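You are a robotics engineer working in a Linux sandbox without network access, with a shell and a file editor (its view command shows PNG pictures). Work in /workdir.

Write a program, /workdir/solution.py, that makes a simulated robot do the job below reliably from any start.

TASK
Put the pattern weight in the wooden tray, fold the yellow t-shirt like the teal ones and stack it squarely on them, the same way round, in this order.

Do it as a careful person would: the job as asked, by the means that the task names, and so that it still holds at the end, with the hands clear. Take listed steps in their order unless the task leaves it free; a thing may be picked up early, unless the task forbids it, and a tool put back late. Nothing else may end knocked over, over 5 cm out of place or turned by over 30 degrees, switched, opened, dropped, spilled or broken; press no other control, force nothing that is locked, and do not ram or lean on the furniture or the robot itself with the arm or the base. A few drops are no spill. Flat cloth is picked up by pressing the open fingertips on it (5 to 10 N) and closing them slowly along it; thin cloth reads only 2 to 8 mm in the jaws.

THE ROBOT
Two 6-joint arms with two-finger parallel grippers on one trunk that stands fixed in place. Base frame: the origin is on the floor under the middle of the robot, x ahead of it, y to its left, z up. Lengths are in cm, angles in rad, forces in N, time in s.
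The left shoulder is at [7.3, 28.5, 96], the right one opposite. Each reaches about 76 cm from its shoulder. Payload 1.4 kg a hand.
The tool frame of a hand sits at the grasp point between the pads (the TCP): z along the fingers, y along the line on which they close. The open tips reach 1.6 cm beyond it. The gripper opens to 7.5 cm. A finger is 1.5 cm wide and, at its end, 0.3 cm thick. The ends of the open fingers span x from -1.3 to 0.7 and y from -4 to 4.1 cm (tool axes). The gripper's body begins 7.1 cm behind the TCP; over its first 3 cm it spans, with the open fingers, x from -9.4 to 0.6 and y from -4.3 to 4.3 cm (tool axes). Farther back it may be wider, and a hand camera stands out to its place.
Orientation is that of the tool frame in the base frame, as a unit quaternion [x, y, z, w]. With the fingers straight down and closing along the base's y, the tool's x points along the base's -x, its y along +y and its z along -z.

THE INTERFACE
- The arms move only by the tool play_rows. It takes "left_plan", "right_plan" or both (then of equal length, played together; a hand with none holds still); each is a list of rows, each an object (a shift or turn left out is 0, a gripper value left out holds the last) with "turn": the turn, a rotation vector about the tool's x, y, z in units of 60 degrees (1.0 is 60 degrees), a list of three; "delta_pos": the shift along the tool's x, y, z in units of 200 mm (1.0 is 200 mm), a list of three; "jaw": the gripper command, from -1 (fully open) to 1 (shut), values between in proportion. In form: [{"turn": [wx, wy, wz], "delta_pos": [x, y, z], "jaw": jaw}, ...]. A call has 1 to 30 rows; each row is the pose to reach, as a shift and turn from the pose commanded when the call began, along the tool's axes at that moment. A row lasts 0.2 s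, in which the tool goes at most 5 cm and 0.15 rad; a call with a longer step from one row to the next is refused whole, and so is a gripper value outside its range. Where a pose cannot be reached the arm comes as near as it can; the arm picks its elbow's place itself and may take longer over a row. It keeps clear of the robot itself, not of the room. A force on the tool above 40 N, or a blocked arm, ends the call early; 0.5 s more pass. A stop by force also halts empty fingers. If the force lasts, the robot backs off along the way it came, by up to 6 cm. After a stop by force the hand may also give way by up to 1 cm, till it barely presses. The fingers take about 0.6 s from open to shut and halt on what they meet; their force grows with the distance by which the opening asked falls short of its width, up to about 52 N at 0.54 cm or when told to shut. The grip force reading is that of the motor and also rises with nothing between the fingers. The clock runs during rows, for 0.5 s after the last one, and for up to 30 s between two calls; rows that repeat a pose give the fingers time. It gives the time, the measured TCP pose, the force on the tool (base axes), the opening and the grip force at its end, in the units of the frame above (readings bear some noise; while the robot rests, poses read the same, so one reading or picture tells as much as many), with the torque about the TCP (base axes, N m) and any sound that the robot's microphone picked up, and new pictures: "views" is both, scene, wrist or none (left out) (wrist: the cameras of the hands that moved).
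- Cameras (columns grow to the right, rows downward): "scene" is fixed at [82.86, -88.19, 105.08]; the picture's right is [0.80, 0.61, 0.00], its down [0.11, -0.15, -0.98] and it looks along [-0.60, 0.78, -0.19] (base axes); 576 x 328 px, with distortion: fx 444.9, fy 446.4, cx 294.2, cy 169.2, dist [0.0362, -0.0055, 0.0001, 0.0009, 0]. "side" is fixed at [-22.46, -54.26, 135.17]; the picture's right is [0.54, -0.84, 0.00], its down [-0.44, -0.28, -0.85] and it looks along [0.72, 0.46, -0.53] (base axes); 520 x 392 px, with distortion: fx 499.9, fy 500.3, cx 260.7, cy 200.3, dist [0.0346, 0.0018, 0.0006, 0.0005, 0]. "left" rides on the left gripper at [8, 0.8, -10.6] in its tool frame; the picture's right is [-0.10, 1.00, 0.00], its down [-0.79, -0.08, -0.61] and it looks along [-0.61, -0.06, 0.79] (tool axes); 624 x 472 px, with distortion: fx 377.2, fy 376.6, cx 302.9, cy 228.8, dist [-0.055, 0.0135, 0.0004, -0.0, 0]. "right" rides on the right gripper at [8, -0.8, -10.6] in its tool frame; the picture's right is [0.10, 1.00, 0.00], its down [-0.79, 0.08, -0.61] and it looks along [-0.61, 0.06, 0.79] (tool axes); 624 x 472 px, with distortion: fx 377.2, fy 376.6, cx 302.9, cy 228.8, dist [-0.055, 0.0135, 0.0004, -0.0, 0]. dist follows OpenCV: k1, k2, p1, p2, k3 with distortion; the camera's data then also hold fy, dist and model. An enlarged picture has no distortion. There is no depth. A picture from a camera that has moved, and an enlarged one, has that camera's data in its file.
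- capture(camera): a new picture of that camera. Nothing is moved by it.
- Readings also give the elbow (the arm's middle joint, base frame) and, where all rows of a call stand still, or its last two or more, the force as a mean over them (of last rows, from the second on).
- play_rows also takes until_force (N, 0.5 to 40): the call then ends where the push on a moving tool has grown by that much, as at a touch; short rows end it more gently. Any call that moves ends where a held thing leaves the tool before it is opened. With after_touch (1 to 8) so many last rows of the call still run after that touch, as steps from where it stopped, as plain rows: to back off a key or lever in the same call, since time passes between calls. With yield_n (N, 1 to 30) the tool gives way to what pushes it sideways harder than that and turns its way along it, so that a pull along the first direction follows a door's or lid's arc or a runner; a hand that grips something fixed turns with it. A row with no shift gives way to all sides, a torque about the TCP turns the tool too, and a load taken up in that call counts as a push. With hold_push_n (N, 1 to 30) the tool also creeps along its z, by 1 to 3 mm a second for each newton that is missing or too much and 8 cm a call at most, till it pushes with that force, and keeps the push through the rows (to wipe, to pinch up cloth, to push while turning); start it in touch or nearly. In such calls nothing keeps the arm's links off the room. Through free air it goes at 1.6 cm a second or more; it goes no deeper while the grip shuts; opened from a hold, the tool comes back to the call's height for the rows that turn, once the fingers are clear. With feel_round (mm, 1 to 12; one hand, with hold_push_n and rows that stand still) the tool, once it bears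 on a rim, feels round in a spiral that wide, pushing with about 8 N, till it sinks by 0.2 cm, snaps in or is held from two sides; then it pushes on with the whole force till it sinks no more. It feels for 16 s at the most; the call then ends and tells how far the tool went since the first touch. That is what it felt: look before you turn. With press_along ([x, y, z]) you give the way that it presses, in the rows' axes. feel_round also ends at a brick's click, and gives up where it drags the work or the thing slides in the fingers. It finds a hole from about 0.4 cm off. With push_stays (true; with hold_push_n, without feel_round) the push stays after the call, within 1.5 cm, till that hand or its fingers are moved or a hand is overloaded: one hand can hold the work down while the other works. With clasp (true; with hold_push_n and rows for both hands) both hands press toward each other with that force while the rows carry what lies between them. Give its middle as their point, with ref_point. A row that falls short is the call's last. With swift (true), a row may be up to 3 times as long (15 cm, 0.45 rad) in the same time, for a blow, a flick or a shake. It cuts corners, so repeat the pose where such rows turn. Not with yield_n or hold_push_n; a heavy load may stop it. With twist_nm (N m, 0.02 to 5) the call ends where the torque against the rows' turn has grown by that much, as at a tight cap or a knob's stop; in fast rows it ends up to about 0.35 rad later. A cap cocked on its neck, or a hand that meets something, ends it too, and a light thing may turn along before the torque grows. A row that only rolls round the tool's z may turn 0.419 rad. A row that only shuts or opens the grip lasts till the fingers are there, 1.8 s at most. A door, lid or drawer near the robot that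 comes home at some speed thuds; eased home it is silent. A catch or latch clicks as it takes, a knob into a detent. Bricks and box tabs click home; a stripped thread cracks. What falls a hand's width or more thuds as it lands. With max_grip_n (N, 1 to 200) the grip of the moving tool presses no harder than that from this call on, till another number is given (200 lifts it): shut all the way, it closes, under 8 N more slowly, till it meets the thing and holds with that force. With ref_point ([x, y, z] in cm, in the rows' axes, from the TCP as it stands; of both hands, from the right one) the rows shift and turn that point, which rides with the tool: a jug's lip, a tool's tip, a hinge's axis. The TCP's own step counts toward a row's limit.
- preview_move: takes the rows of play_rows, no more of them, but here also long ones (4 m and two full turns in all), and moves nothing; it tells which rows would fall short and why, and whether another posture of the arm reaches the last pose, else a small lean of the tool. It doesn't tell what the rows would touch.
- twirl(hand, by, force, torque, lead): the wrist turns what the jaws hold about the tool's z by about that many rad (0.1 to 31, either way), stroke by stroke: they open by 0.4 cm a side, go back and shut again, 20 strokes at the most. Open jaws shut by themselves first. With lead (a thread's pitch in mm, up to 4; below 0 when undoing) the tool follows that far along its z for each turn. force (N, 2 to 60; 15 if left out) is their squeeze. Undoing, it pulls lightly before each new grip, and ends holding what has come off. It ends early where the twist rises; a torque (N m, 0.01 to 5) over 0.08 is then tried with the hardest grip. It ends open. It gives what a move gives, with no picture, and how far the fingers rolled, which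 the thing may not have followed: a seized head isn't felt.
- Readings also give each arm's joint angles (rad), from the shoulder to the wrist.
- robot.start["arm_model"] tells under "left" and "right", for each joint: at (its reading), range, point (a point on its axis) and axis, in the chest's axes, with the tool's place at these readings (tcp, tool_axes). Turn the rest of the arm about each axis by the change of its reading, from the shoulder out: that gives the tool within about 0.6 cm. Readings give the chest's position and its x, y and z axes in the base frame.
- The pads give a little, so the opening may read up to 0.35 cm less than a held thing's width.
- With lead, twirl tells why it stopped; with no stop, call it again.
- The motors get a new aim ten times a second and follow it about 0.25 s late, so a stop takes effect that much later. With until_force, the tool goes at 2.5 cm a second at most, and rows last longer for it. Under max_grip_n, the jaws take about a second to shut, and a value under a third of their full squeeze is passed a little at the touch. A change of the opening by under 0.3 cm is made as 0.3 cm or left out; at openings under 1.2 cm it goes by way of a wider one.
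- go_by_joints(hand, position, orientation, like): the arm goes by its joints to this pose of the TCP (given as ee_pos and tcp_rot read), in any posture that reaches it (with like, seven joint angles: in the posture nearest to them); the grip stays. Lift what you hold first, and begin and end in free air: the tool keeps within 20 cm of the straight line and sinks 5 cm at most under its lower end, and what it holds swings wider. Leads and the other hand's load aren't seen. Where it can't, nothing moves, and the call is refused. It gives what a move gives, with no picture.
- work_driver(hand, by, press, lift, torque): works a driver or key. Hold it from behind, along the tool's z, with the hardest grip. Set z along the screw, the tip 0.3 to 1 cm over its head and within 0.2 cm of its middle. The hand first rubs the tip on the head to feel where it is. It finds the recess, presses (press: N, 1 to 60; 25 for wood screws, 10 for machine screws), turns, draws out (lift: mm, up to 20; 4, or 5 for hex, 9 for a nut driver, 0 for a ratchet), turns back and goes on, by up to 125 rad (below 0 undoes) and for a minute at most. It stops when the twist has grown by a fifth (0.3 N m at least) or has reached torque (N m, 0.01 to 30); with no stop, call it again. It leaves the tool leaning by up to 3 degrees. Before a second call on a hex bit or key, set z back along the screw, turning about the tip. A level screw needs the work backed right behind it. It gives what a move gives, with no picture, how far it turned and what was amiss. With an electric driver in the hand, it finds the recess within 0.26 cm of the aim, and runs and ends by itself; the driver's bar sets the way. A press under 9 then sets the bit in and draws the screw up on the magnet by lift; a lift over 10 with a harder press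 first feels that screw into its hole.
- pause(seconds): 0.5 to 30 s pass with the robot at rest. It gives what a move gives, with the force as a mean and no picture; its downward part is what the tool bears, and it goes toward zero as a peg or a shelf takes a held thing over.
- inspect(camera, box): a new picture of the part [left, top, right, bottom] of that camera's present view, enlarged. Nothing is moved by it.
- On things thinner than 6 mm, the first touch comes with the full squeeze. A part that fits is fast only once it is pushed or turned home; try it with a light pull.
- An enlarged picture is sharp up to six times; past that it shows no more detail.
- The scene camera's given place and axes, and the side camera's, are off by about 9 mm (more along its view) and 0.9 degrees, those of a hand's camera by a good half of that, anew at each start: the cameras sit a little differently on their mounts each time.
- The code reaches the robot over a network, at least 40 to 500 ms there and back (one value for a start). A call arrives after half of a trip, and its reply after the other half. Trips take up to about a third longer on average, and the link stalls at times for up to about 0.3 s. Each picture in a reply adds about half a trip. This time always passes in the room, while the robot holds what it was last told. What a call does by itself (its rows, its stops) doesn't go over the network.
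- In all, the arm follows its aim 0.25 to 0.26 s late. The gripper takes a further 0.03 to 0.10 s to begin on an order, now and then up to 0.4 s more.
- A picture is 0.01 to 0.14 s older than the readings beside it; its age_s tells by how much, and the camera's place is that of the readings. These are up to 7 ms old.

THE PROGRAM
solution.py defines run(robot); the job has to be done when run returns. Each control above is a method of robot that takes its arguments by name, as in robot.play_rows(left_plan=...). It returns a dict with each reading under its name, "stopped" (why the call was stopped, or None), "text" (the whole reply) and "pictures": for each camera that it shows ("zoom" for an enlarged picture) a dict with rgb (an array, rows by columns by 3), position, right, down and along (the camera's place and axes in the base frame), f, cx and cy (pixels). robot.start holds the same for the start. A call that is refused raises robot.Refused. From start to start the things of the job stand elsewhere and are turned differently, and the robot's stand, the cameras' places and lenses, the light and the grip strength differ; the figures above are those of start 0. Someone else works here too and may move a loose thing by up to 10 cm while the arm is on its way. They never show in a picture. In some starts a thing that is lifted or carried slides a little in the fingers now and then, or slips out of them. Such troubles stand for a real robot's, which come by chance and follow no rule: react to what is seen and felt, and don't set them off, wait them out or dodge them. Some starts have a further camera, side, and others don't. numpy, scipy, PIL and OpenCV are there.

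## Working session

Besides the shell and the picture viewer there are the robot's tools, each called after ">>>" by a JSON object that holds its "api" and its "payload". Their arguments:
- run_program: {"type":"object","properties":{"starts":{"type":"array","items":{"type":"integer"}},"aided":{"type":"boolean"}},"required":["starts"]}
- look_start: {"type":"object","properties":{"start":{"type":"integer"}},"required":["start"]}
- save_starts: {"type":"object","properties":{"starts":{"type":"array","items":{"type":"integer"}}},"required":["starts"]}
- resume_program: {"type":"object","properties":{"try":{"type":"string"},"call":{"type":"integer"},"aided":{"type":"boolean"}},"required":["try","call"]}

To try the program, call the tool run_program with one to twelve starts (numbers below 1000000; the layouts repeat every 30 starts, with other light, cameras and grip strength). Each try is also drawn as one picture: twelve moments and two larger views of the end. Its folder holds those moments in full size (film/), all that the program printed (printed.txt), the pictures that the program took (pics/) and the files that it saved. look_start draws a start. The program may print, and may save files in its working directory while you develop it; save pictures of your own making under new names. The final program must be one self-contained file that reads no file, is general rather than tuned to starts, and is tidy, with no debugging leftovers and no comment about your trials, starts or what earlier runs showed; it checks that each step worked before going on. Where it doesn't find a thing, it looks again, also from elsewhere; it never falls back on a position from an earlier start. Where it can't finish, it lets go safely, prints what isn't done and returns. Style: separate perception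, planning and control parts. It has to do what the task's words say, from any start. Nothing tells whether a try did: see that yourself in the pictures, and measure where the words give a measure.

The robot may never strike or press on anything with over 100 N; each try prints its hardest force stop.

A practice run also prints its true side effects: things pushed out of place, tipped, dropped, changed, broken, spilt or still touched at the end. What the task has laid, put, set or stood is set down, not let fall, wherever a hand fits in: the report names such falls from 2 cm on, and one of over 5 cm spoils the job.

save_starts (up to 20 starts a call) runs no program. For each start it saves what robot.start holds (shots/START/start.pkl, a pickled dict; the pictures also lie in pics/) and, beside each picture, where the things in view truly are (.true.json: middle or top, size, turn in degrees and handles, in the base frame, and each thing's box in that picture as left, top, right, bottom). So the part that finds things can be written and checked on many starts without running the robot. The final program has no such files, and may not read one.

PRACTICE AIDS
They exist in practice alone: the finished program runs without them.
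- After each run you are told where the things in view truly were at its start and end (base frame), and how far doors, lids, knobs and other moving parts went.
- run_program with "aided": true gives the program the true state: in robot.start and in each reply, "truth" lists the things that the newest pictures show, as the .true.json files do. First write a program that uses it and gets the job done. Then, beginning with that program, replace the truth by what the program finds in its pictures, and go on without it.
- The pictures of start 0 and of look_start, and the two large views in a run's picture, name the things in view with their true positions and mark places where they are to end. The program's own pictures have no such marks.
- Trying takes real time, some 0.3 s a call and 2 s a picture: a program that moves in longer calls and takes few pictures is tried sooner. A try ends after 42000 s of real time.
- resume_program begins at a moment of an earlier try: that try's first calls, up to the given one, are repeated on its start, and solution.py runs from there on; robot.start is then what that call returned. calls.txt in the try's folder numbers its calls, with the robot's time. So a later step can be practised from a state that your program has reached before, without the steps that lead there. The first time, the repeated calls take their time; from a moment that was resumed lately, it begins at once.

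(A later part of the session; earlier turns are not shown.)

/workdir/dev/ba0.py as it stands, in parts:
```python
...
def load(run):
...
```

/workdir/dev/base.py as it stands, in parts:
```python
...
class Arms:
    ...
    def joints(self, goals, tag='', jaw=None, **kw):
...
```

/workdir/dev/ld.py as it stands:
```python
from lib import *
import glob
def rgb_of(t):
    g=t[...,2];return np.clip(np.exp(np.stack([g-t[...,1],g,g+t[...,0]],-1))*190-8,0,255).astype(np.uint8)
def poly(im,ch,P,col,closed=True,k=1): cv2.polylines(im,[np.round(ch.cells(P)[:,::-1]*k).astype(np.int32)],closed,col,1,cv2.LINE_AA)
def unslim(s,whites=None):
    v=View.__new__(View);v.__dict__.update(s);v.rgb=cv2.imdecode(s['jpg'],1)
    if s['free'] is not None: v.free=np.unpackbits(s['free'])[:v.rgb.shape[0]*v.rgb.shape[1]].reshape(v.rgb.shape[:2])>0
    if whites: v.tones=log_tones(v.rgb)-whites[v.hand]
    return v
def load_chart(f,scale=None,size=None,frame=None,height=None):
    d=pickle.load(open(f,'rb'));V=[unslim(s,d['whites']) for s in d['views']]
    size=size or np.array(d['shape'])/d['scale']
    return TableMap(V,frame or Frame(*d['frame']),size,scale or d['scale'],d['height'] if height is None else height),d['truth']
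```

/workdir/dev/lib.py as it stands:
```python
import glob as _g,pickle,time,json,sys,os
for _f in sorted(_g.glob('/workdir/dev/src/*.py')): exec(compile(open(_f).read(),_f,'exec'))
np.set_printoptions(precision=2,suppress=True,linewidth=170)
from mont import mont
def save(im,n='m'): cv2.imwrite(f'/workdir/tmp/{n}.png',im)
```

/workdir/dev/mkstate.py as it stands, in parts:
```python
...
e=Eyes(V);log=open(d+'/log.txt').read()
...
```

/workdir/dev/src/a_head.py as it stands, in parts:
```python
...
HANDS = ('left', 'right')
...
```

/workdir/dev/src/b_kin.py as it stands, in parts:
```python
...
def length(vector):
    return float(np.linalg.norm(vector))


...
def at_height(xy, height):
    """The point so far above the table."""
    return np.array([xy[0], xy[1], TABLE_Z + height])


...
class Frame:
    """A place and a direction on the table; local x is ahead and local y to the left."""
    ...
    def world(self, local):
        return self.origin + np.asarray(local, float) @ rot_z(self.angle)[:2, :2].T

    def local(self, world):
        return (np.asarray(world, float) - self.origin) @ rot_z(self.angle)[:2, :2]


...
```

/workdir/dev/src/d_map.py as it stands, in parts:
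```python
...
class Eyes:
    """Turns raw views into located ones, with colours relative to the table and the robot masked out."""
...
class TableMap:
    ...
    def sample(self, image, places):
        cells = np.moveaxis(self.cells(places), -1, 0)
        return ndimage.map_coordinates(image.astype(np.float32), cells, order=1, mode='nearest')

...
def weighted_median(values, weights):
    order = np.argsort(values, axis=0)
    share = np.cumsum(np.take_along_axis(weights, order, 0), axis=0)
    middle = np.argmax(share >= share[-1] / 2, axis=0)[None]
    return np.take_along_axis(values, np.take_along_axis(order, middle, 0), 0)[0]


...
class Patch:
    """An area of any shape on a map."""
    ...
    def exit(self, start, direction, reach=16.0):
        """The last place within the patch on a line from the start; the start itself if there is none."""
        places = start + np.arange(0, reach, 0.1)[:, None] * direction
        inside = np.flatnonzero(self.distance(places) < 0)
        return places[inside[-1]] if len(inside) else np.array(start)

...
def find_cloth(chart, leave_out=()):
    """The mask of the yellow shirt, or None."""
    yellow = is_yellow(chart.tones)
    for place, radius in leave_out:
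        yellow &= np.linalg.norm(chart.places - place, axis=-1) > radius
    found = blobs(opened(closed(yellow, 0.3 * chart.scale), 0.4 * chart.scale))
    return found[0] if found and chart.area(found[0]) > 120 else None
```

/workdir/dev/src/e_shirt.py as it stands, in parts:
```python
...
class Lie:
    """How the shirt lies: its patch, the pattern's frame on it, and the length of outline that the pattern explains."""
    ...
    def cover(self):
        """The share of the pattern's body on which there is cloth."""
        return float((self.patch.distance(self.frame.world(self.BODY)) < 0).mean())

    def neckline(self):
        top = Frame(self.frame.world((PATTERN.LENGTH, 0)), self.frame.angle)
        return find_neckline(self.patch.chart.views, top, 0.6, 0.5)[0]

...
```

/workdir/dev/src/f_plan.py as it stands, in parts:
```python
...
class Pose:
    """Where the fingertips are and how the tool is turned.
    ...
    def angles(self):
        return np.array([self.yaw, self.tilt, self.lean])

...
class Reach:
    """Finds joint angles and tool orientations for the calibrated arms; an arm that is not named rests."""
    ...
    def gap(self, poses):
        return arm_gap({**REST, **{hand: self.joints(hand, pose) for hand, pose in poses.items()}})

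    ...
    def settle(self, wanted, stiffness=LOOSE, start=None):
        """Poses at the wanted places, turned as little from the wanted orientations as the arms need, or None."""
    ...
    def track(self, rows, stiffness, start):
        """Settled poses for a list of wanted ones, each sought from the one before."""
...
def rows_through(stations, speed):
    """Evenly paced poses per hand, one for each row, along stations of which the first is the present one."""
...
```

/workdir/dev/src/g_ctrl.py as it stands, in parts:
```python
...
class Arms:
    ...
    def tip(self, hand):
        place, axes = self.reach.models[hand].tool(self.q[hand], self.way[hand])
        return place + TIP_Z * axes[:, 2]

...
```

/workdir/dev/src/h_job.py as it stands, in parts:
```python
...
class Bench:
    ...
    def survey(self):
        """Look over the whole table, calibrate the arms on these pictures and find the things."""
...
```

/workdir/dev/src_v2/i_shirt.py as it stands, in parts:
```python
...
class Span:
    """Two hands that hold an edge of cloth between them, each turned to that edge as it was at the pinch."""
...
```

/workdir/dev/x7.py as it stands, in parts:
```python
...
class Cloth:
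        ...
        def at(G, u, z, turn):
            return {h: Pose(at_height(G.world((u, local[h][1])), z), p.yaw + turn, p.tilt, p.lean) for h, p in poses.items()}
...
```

View /workdir/tmp/m.png

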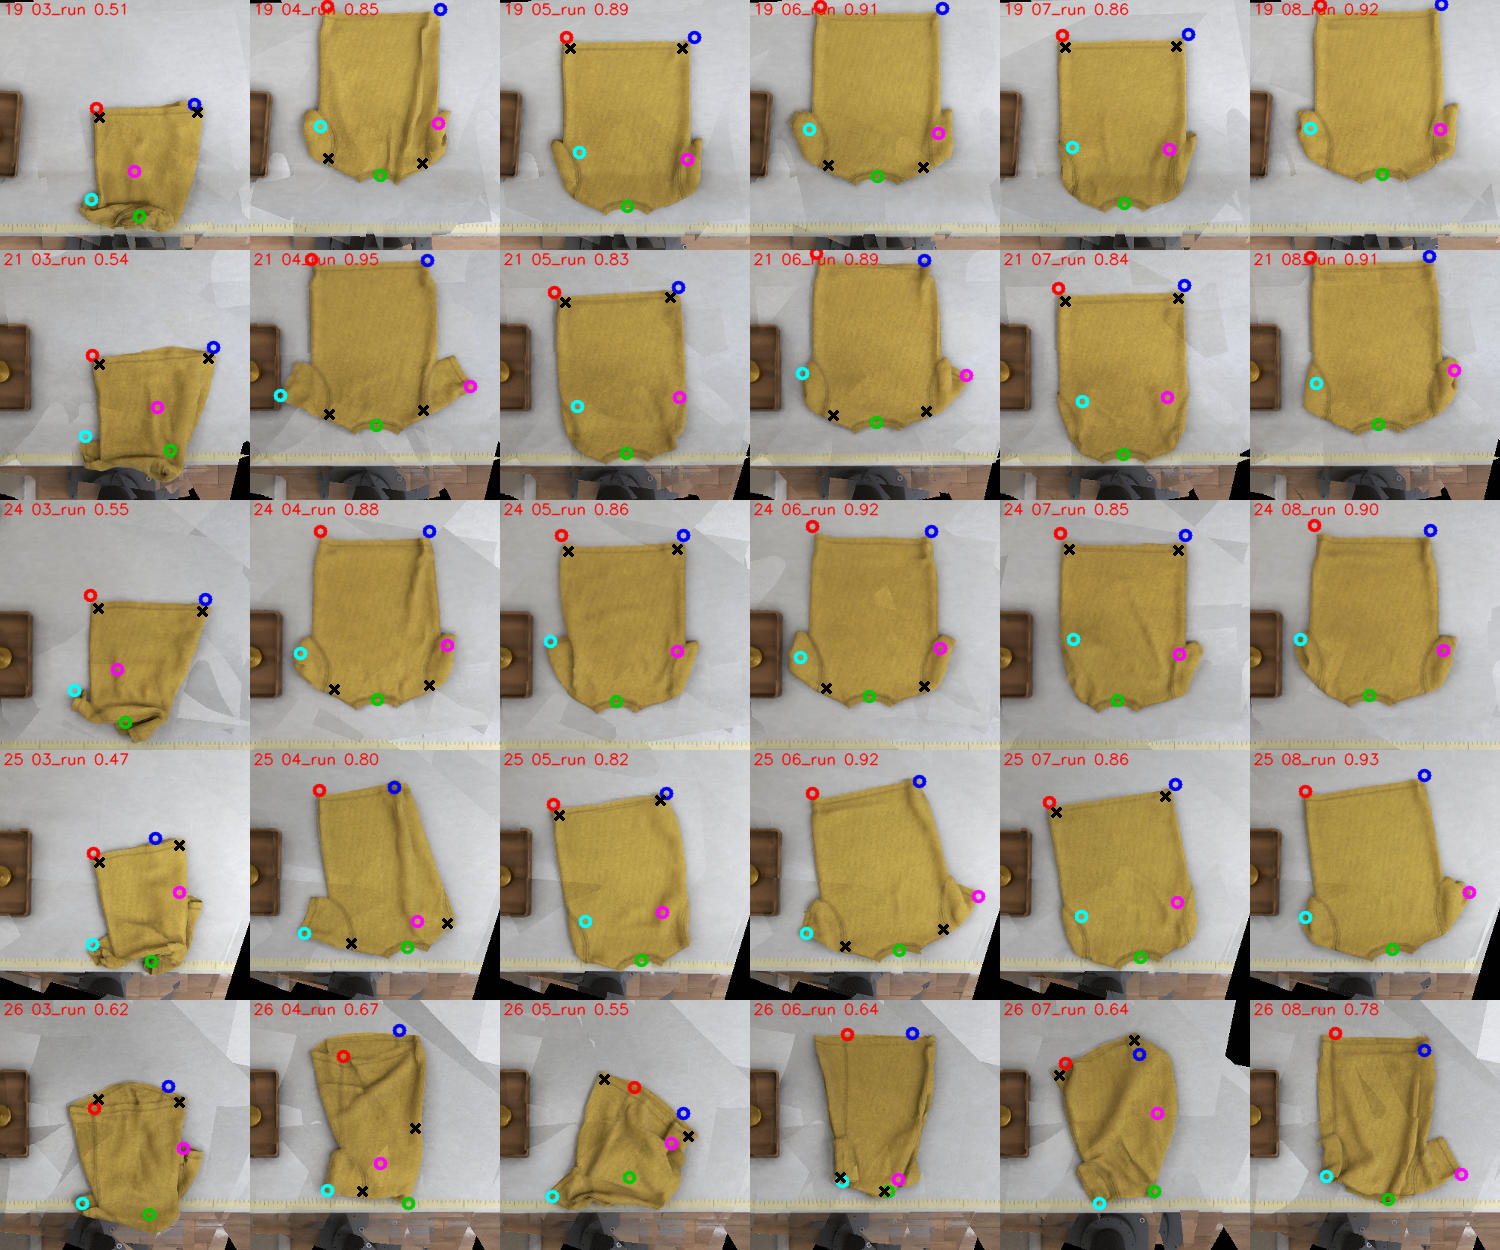

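```bash
cd /workdir/dev; cat mkstate.py; grep "site\|PINCH" ../runs/026_start15/log.txt | cut -c1-150 | head -5; grep -n "^10[0-4] " ../runs/026_start15/log.txt | cut -c1-160; grep "^ *104" ../runs/026_start15/calls.txt | cut -c1-300
cat > t15.py <<'E'
from ld import *
V=[unslim(s) for s in pickle.load(open('../runs/026_start15/survey.pkl','rb'))];e=Eyes(V);R=Reach(e.models)
site=Frame(np.array([25.,-4.5]),0.);sp=Span({'left':Pose(at_height((30,5),0),0),'right':Pose(at_height((30,-14.2),0),0)})
st=R.settle(sp.at(site,47,38.2));rows=rows_through([st]+[sp.at(site,u,z) for u,z in((46.5,35.2),(45,31.2),(7.5,1.5),(5,0))],25)
for p in R.track(rows,Reach.LOOSE,st): print(*[(p[h].tip.round(),np.degrees(p[h].angles()).round(),np.degrees(R.joints(h,p[h])).round()) for h in HANDS[:1]],round(R.gap(p),1))
E
python3 t15.py | sed 's/array//g'
```

```text
# python3 mkstate.py RUN START -> dev/st/RUN_START.py with the calibration of that try
from ld import *
import base64,zlib,re
run,k=sys.argv[1:3];d=f'../runs/{run}_start{k}'
V=[unslim(s) for s in pickle.load(open(d+'/survey.pkl','rb'))]
for v in V: v.rgb=v.rgb.copy()
e=Eyes(V);log=open(d+'/log.txt').read()
fr=eval(re.search(r'friction (\[\[.*?\]\])',log).group(1))
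chart=TableMap([e.prepare(v) for v in V],Frame(np.array([50.0,-8.0]),0.0),(96,156),3,1.0)
w=find_weight(chart);cl=Patch(chart,find_cloth(chart,[(w,3)]));table=find_table(chart,cl.middle);tray=find_tray(chart,table);pile=fit_box(chart.outline(find_teal(chart)))
S=dict(models={h:m.__dict__ for h,m in e.models.items()},eyes={k:v for k,v in e.__dict__.items() if k!='models'},friction=np.radians(fr),table=(table.origin,table.angle),
 tray=(tray.frame.origin,tray.frame.angle,tray.size),pile=(pile.frame.origin,pile.frame.angle,pile.size))
os.makedirs('st',exist_ok=True);open(f'st/{run}_{k}.py','w').write('STATE = %r\n'%base64.b64encode(zlib.compress(pickle.dumps(S))));print(table,tray,pile)
site Frame(origin=array([26. , -4.5]), angle=np.float64(0.0))
PINCH {'r': (array([ 51.4, -17.2]), array([39, 34,  0])), 'l': (array([38.8, -1.6]), array([25, 34,  0]))}
PINCH {'r': (array([35. , -0.9]), array([62, 34,  0])), 'l': (array([53.8, -2.6]), array([-51,  34,   0]))}
PINCH {'l': (array([46. ,  5.7]), array([15,  0,  0])), 'r': (array([ 52. , -16.2]), array([15,  0,  0]))}
PINCH {'l': (array([37.7,  6.1]), array([ 0, 17,  0])), 'r': (array([ 37.5, -13.6]), array([-1, 17,  0]))}
118:100 t259 +2.2 R1035 pinch/pinch/follow |l [37.9  5.7 -0.1] e[ 0.2 -0.4  0.9] F[-2  1  7] w3.98 |r [ 37.5 -13.7  -0.1] e[ 0.  -0.1  0.9] F[-4 -1 10] w3.96 g5
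119:101 t261 +1.6 R1060 pinch/pinch/follow |l [38.3  5.  -0. ] e[ 0.6 -1.1  1. ] F[-1  0  4] w0.35 |r [ 38.2 -12.9  -0.1] e[0.7 0.7 0.9] F[-2  0  7] w0.29 g5 
120:102 t262 +1.1 R1079 carry/glide/follow |l [38.   5.1  5. ] e[ 0.3 -1.  -0. ] F[-1  0 -2] w0.35 |r [ 38.1 -12.9   4.9] e[ 0.6  0.7 -0.1] F[ 0  1 -2] w0.26 g5
121:103 t265 +3.3 R1123 carry/glide/follow |l [72.3  4.5 38.1] e[-0.2 -0.6 -0.1] F[ 5 -2  6] w0.33 |r [ 71.9 -13.2  36.7] e[-0.6  0.9 -1.5] F[-5  0 -4] w0.26 g1
122:104 t270 +4.4 R1190 carry/glide/follow |l [44.3 -1.1  2.7] e[14.  -5.7  2.7] F[ 5 -3  2] w0.33 |r [ 31.3 -13.4   0.2] e[1.  0.1 0.2] F[ 0 -1  1] w0.26 g4 st
104 269.5 s play_rows
(([ 72.,   5., 112.]), ([-10.,  79.,   5.]), ([-22.,  51.,  32.,  18.,   8.,  -2.])) 12.2
(([ 72.,   5., 111.]), ([-9., 78.,  5.]), ([-22.,  51.,  32.,  19.,   8.,  -3.])) 11.9
(([ 72.,   5., 110.]), ([-9., 76.,  4.]), ([-22.,  51.,  33.,  20.,   9.,  -3.])) 11.6
(([ 71.,   5., 107.]), ([-9., 71.,  4.]), ([-23.,  52.,  32.,  25.,  10.,  -5.])) 10.8
(([ 68.,   5., 103.]), ([-7., 60.,  3.]), ([-24.,  52.,  32.,  36.,  12.,  -9.])) 9.2
(([ 64.,   5., 100.]), ([-6., 49.,  2.]), ([-25.,  52.,  32.,  48.,  13., -13.])) 7.8
(([59.,  5., 97.]), ([-5., 39.,  1.]), ([-27.,  53.,  32.,  58.,  13., -18.])) 6.6
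(([55.,  5., 94.]), ([-3., 28.,  2.]), ([-27.,  54.,  32.,  67.,   9., -22.])) 6.1
(([51.,  5., 90.]), ([-2., 17.,  1.]), ([-28.,  57.,  32.,  75.,   7., -25.])) 5.0
(([47.,  5., 87.]), ([-1.,  5.,  0.]), ([-29.,  61.,  32.,  82.,   3., -28.])) 3.7
(([43.,  5., 84.]), ([0., 0., 0.]), ([-30.,  53.,  54.,  72.,  -0., -30.])) 3.3
(([39.,  5., 81.]), ([0., 0., 0.]), ([-33.,  46.,  76.,  59.,  -0., -33.])) 3.3
(([35.,  5., 78.]), ([0., 0., 0.]), ([-36.,  41.,  91.,  47.,  -0., -36.])) 3.3
(([32.,  5., 75.]), ([0., 0., 0.]), ([-39.,  39., 102.,  39.,  -0., -39.])) 3.3
(([30.,  5., 74.]), ([0., 0., 0.]), ([-40.,  39., 106.,  35.,  -0., -41.])) 3.3
```

```bash
cd /workdir/dev; cat > t16.py <<'E'
from ld import *
def crease(lie):
    ch=lie.patch.chart;P=lie.frame.world(np.array(list(itertools.product(np.arange(4,32,0.5),np.arange(-10,10.1,0.25)))));out=[];W=[]
    for L,w in zip(ch.layers,ch.weights):
        g=L[...,2];d=ndimage.gaussian_filter(g,0.25*ch.scale)-ndimage.gaussian_filter(g,0.9*ch.scale)
        ok=ndimage.minimum_filter(w>0,int(4*ch.scale));out.append(np.abs(ch.sample(d,P)));W.append(ch.sample(w*ok,P))
    v=weighted_median(np.array(out),np.array(W));return (v>0.05).mean()
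for k in (6,10,11,14,15,16,19,21,24,25,26):
    for f in sorted(glob.glob(f'../runs/026_start{k}/ch0[468]_run.pkl')):
        ch,T=load_chart(f);p=Patch(ch,find_cloth(ch));l=Lie(p,math.pi);F=l.frame;t=T['yellow t-shirt'];L=F.local(p.outline)
        wd=[round(length(p.exit(F.world((x,0)),l.across,25)-p.exit(F.world((x,0)),-l.across,25)),1) for x in (2,10,17)]
        sl=[round((L[(L[:,0]>19)&(L[:,0]<33),1]*s).max(),1) for s in (1,-1)]
        print(k,f[-11:-8],round(l.score),round(l.cover(),2),round(p.area),*wd,'sl',*sl,'cr %.3f'%crease(l),'nk %.3f'%l.neckline(),F.local(np.array(t['own_corners'])[:2,:2]).round(1).ravel(),F.local(t['neck'][:2]).round(1),round(math.degrees(F.angle)))
E
python3 t16.py
```

```text
6 h04 50 0.94 923 12.9 26.1 24.4 sl 15.3 18.2 cr 0.092 nk 0.014 [  1.  -10.    0.5  10.7] [37.8  1. ] 184
6 h06 86 1.0 1057 27.4 27.9 27.7 sl 18.9 16.6 cr 0.011 nk 0.005 [ -1.5 -13.4  -1.9  13.4] [35.4  0.8] 179
6 h08 92 1.0 1076 27.7 28.0 27.9 sl 18.3 19.1 cr 0.001 nk 0.007 [ -2.  -13.1  -2.   13.6] [35.1  0.2] 181
10 h04 63 0.95 966 12.6 26.4 26.4 sl 20.8 15.5 cr 0.175 nk 0.011 [  3.6 -11.2   0.9  11.5] [38.7  3.3] 174
10 h06 82 1.0 1036 26.1 27.8 27.6 sl 15.1 17.8 cr 0.006 nk 0.007 [ -0.6 -13.2   0.2  12.9] [37.7  0.6] 181
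10 h08 77 1.0 1040 24.8 27.2 27.6 sl 17.0 17.3 cr 0.011 nk 0.005 [ -0.6 -12.4  -0.6  12.9] [36.9  0.3] 180
11 h04 89 1.0 1030 25.8 27.5 27.6 sl 20.7 15.0 cr 0.043 nk 0.005 [ -0.2 -11.1  -1.2  13.6] [36.   1.6] 180
11 h06 88 1.0 1051 26.3 27.9 27.9 sl 20.3 16.2 cr 0.003 nk 0.005 [ -1.3 -11.7  -1.5  14.2] [35.6  0.9] 179
11 h08 80 1.0 1033 25.5 27.4 27.8 sl 16.7 17.1 cr 0.003 nk 0.005 [ -1.7 -12.6  -2.4  13.2] [35.2  0.3] 177
14 h04 67 0.99 997 24.8 25.9 26.6 sl 17.6 20.6 cr 0.084 nk 0.001 [ 0.7 -6.1  1.1 13.6] [37.3  0.6] 188
14 h06 79 1.0 1035 26.6 27.7 27.8 sl 18.3 17.5 cr 0.013 nk 0.002 [ -1.5 -11.8  -0.9  13.7] [35.6  0. ] 180
14 h08 95 1.0 1070 27.2 27.6 27.8 sl 17.3 21.3 cr 0.009 nk 0.003 [ -1.5 -12.4  -1.   14.3] [35.9  0.2] 184
15 h04 70 1.0 1011 25.9 27.1 28.1 sl 18.7 16.1 cr 0.036 nk 0.004 [ -0.4 -13.5  -0.2  11.2] [36.3  0.8] 180
15 h06 64 0.99 966 28.6 28.3 27.6 sl 15.8 17.2 cr 0.149 nk 0.020 [ -0.8 -13.5  -1.3  13.3] [34.7  0.4] 189
15 h08 67 1.0 989 28.2 27.8 26.0 sl 17.7 16.5 cr 0.053 nk 0.007 [ -0.9 -13.5  -1.   13.4] [36.  -0.3] 180
16 h04 73 1.0 992 25.0 25.7 26.3 sl 20.8 14.7 cr 0.062 nk 0.006 [  1.3 -13.2   2.6   9.9] [37.6  1.2] 174
16 h06 56 0.97 951 25.3 26.0 25.8 sl 16.4 15.6 cr 0.165 nk 0.003 [ 2.3 -7.5  2.2 12.9] [38.7  1. ] 183
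16 h08 88 1.0 1045 28.0 28.3 27.6 sl 18.1 16.3 cr 0.017 nk 0.008 [  0.3 -12.9   0.3  13.2] [37.6  0.9] 180
19 h04 67 1.0 985 25.7 26.2 26.1 sl 15.8 16.3 cr 0.139 nk 0.002 [ -0.6 -11.5  -0.3  13.5] [36.5  0.9] 180
19 h06 91 1.0 1079 26.9 27.9 28.1 sl 17.1 18.8 cr 0.001 nk 0.005 [ -1.4 -12.7  -1.3  14.4] [36.   0.6] 180
19 h08 87 1.0 1079 26.9 28.1 28.3 sl 17.5 18.3 cr 0.002 nk 0.005 [ -1.4 -12.6  -1.2  14.1] [36.1  0.5] 182
21 h04 108 1.0 1101 25.2 27.7 27.8 sl 21.6 21.2 cr 0.014 nk 0.006 [ -1.1 -12.9   0.1  12.5] [36.1 -0.2] 182
21 h06 72 1.0 1045 24.5 27.8 28.2 sl 20.3 16.3 cr 0.007 nk 0.007 [ -1.8 -13.1  -0.1  10.8] [35.5 -0.1] 180
21 h08 85 1.0 1065 26.7 28.1 28.5 sl 17.9 16.3 cr 0.001 nk 0.006 [ -1.5 -14.   -1.   12.3] [35.9  0.1] 181
24 h04 70 1.0 1029 24.8 26.9 27.9 sl 17.1 19.0 cr 0.042 nk 0.004 [ -2.  -11.5  -0.7  12.6] [35.7 -0.9] 183
24 h06 81 1.0 1060 25.9 27.9 28.1 sl 18.1 18.7 cr 0.003 nk 0.007 [ -2.  -13.4  -1.   12.7] [35.4 -1. ] 180
24 h08 72 1.0 1039 25.2 27.8 28.3 sl 18.2 17.1 cr 0.003 nk 0.008 [ -2.1 -13.5  -1.5  12.1] [35.3 -0.8] 179
25 h04 68 0.94 923 20.3 22.5 23.9 sl 12.7 21.6 cr 0.079 nk 0.003 [ -1.1 -11.8   1.    4.7] [36.3  1.3] 191
25 h06 86 1.0 1071 24.3 27.0 28.1 sl 19.4 20.5 cr 0.014 nk 0.005 [ -1.3 -11.8   0.7  11.8] [36.4  0.4] 192
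25 h08 91 1.0 1085 26.8 27.7 28.1 sl 19.8 18.2 cr 0.000 nk 0.003 [ -1.3 -12.9  -0.7  13.6] [36.2  0.7] 190
26 h04 45 0.82 778 18.1 24.3 21.8 sl 7.2 19.2 cr 0.193 nk 0.010 [ 3.8 -6.5  1.9  7.1] [39.  -2.2] 197
26 h06 41 0.9 750 26.2 24.4 21.7 sl 12.0 8.9 cr 0.166 nk 0.013 [-0.1 -5.5 -0.9  8.8] [34.2  4.6] 178
26 h08 58 0.96 900 24.0 25.7 24.6 sl 20.8 10.9 cr 0.235 nk 0.020 [-0.5 -7.9  2.5 12. ] [35.7  5.1] 178
```

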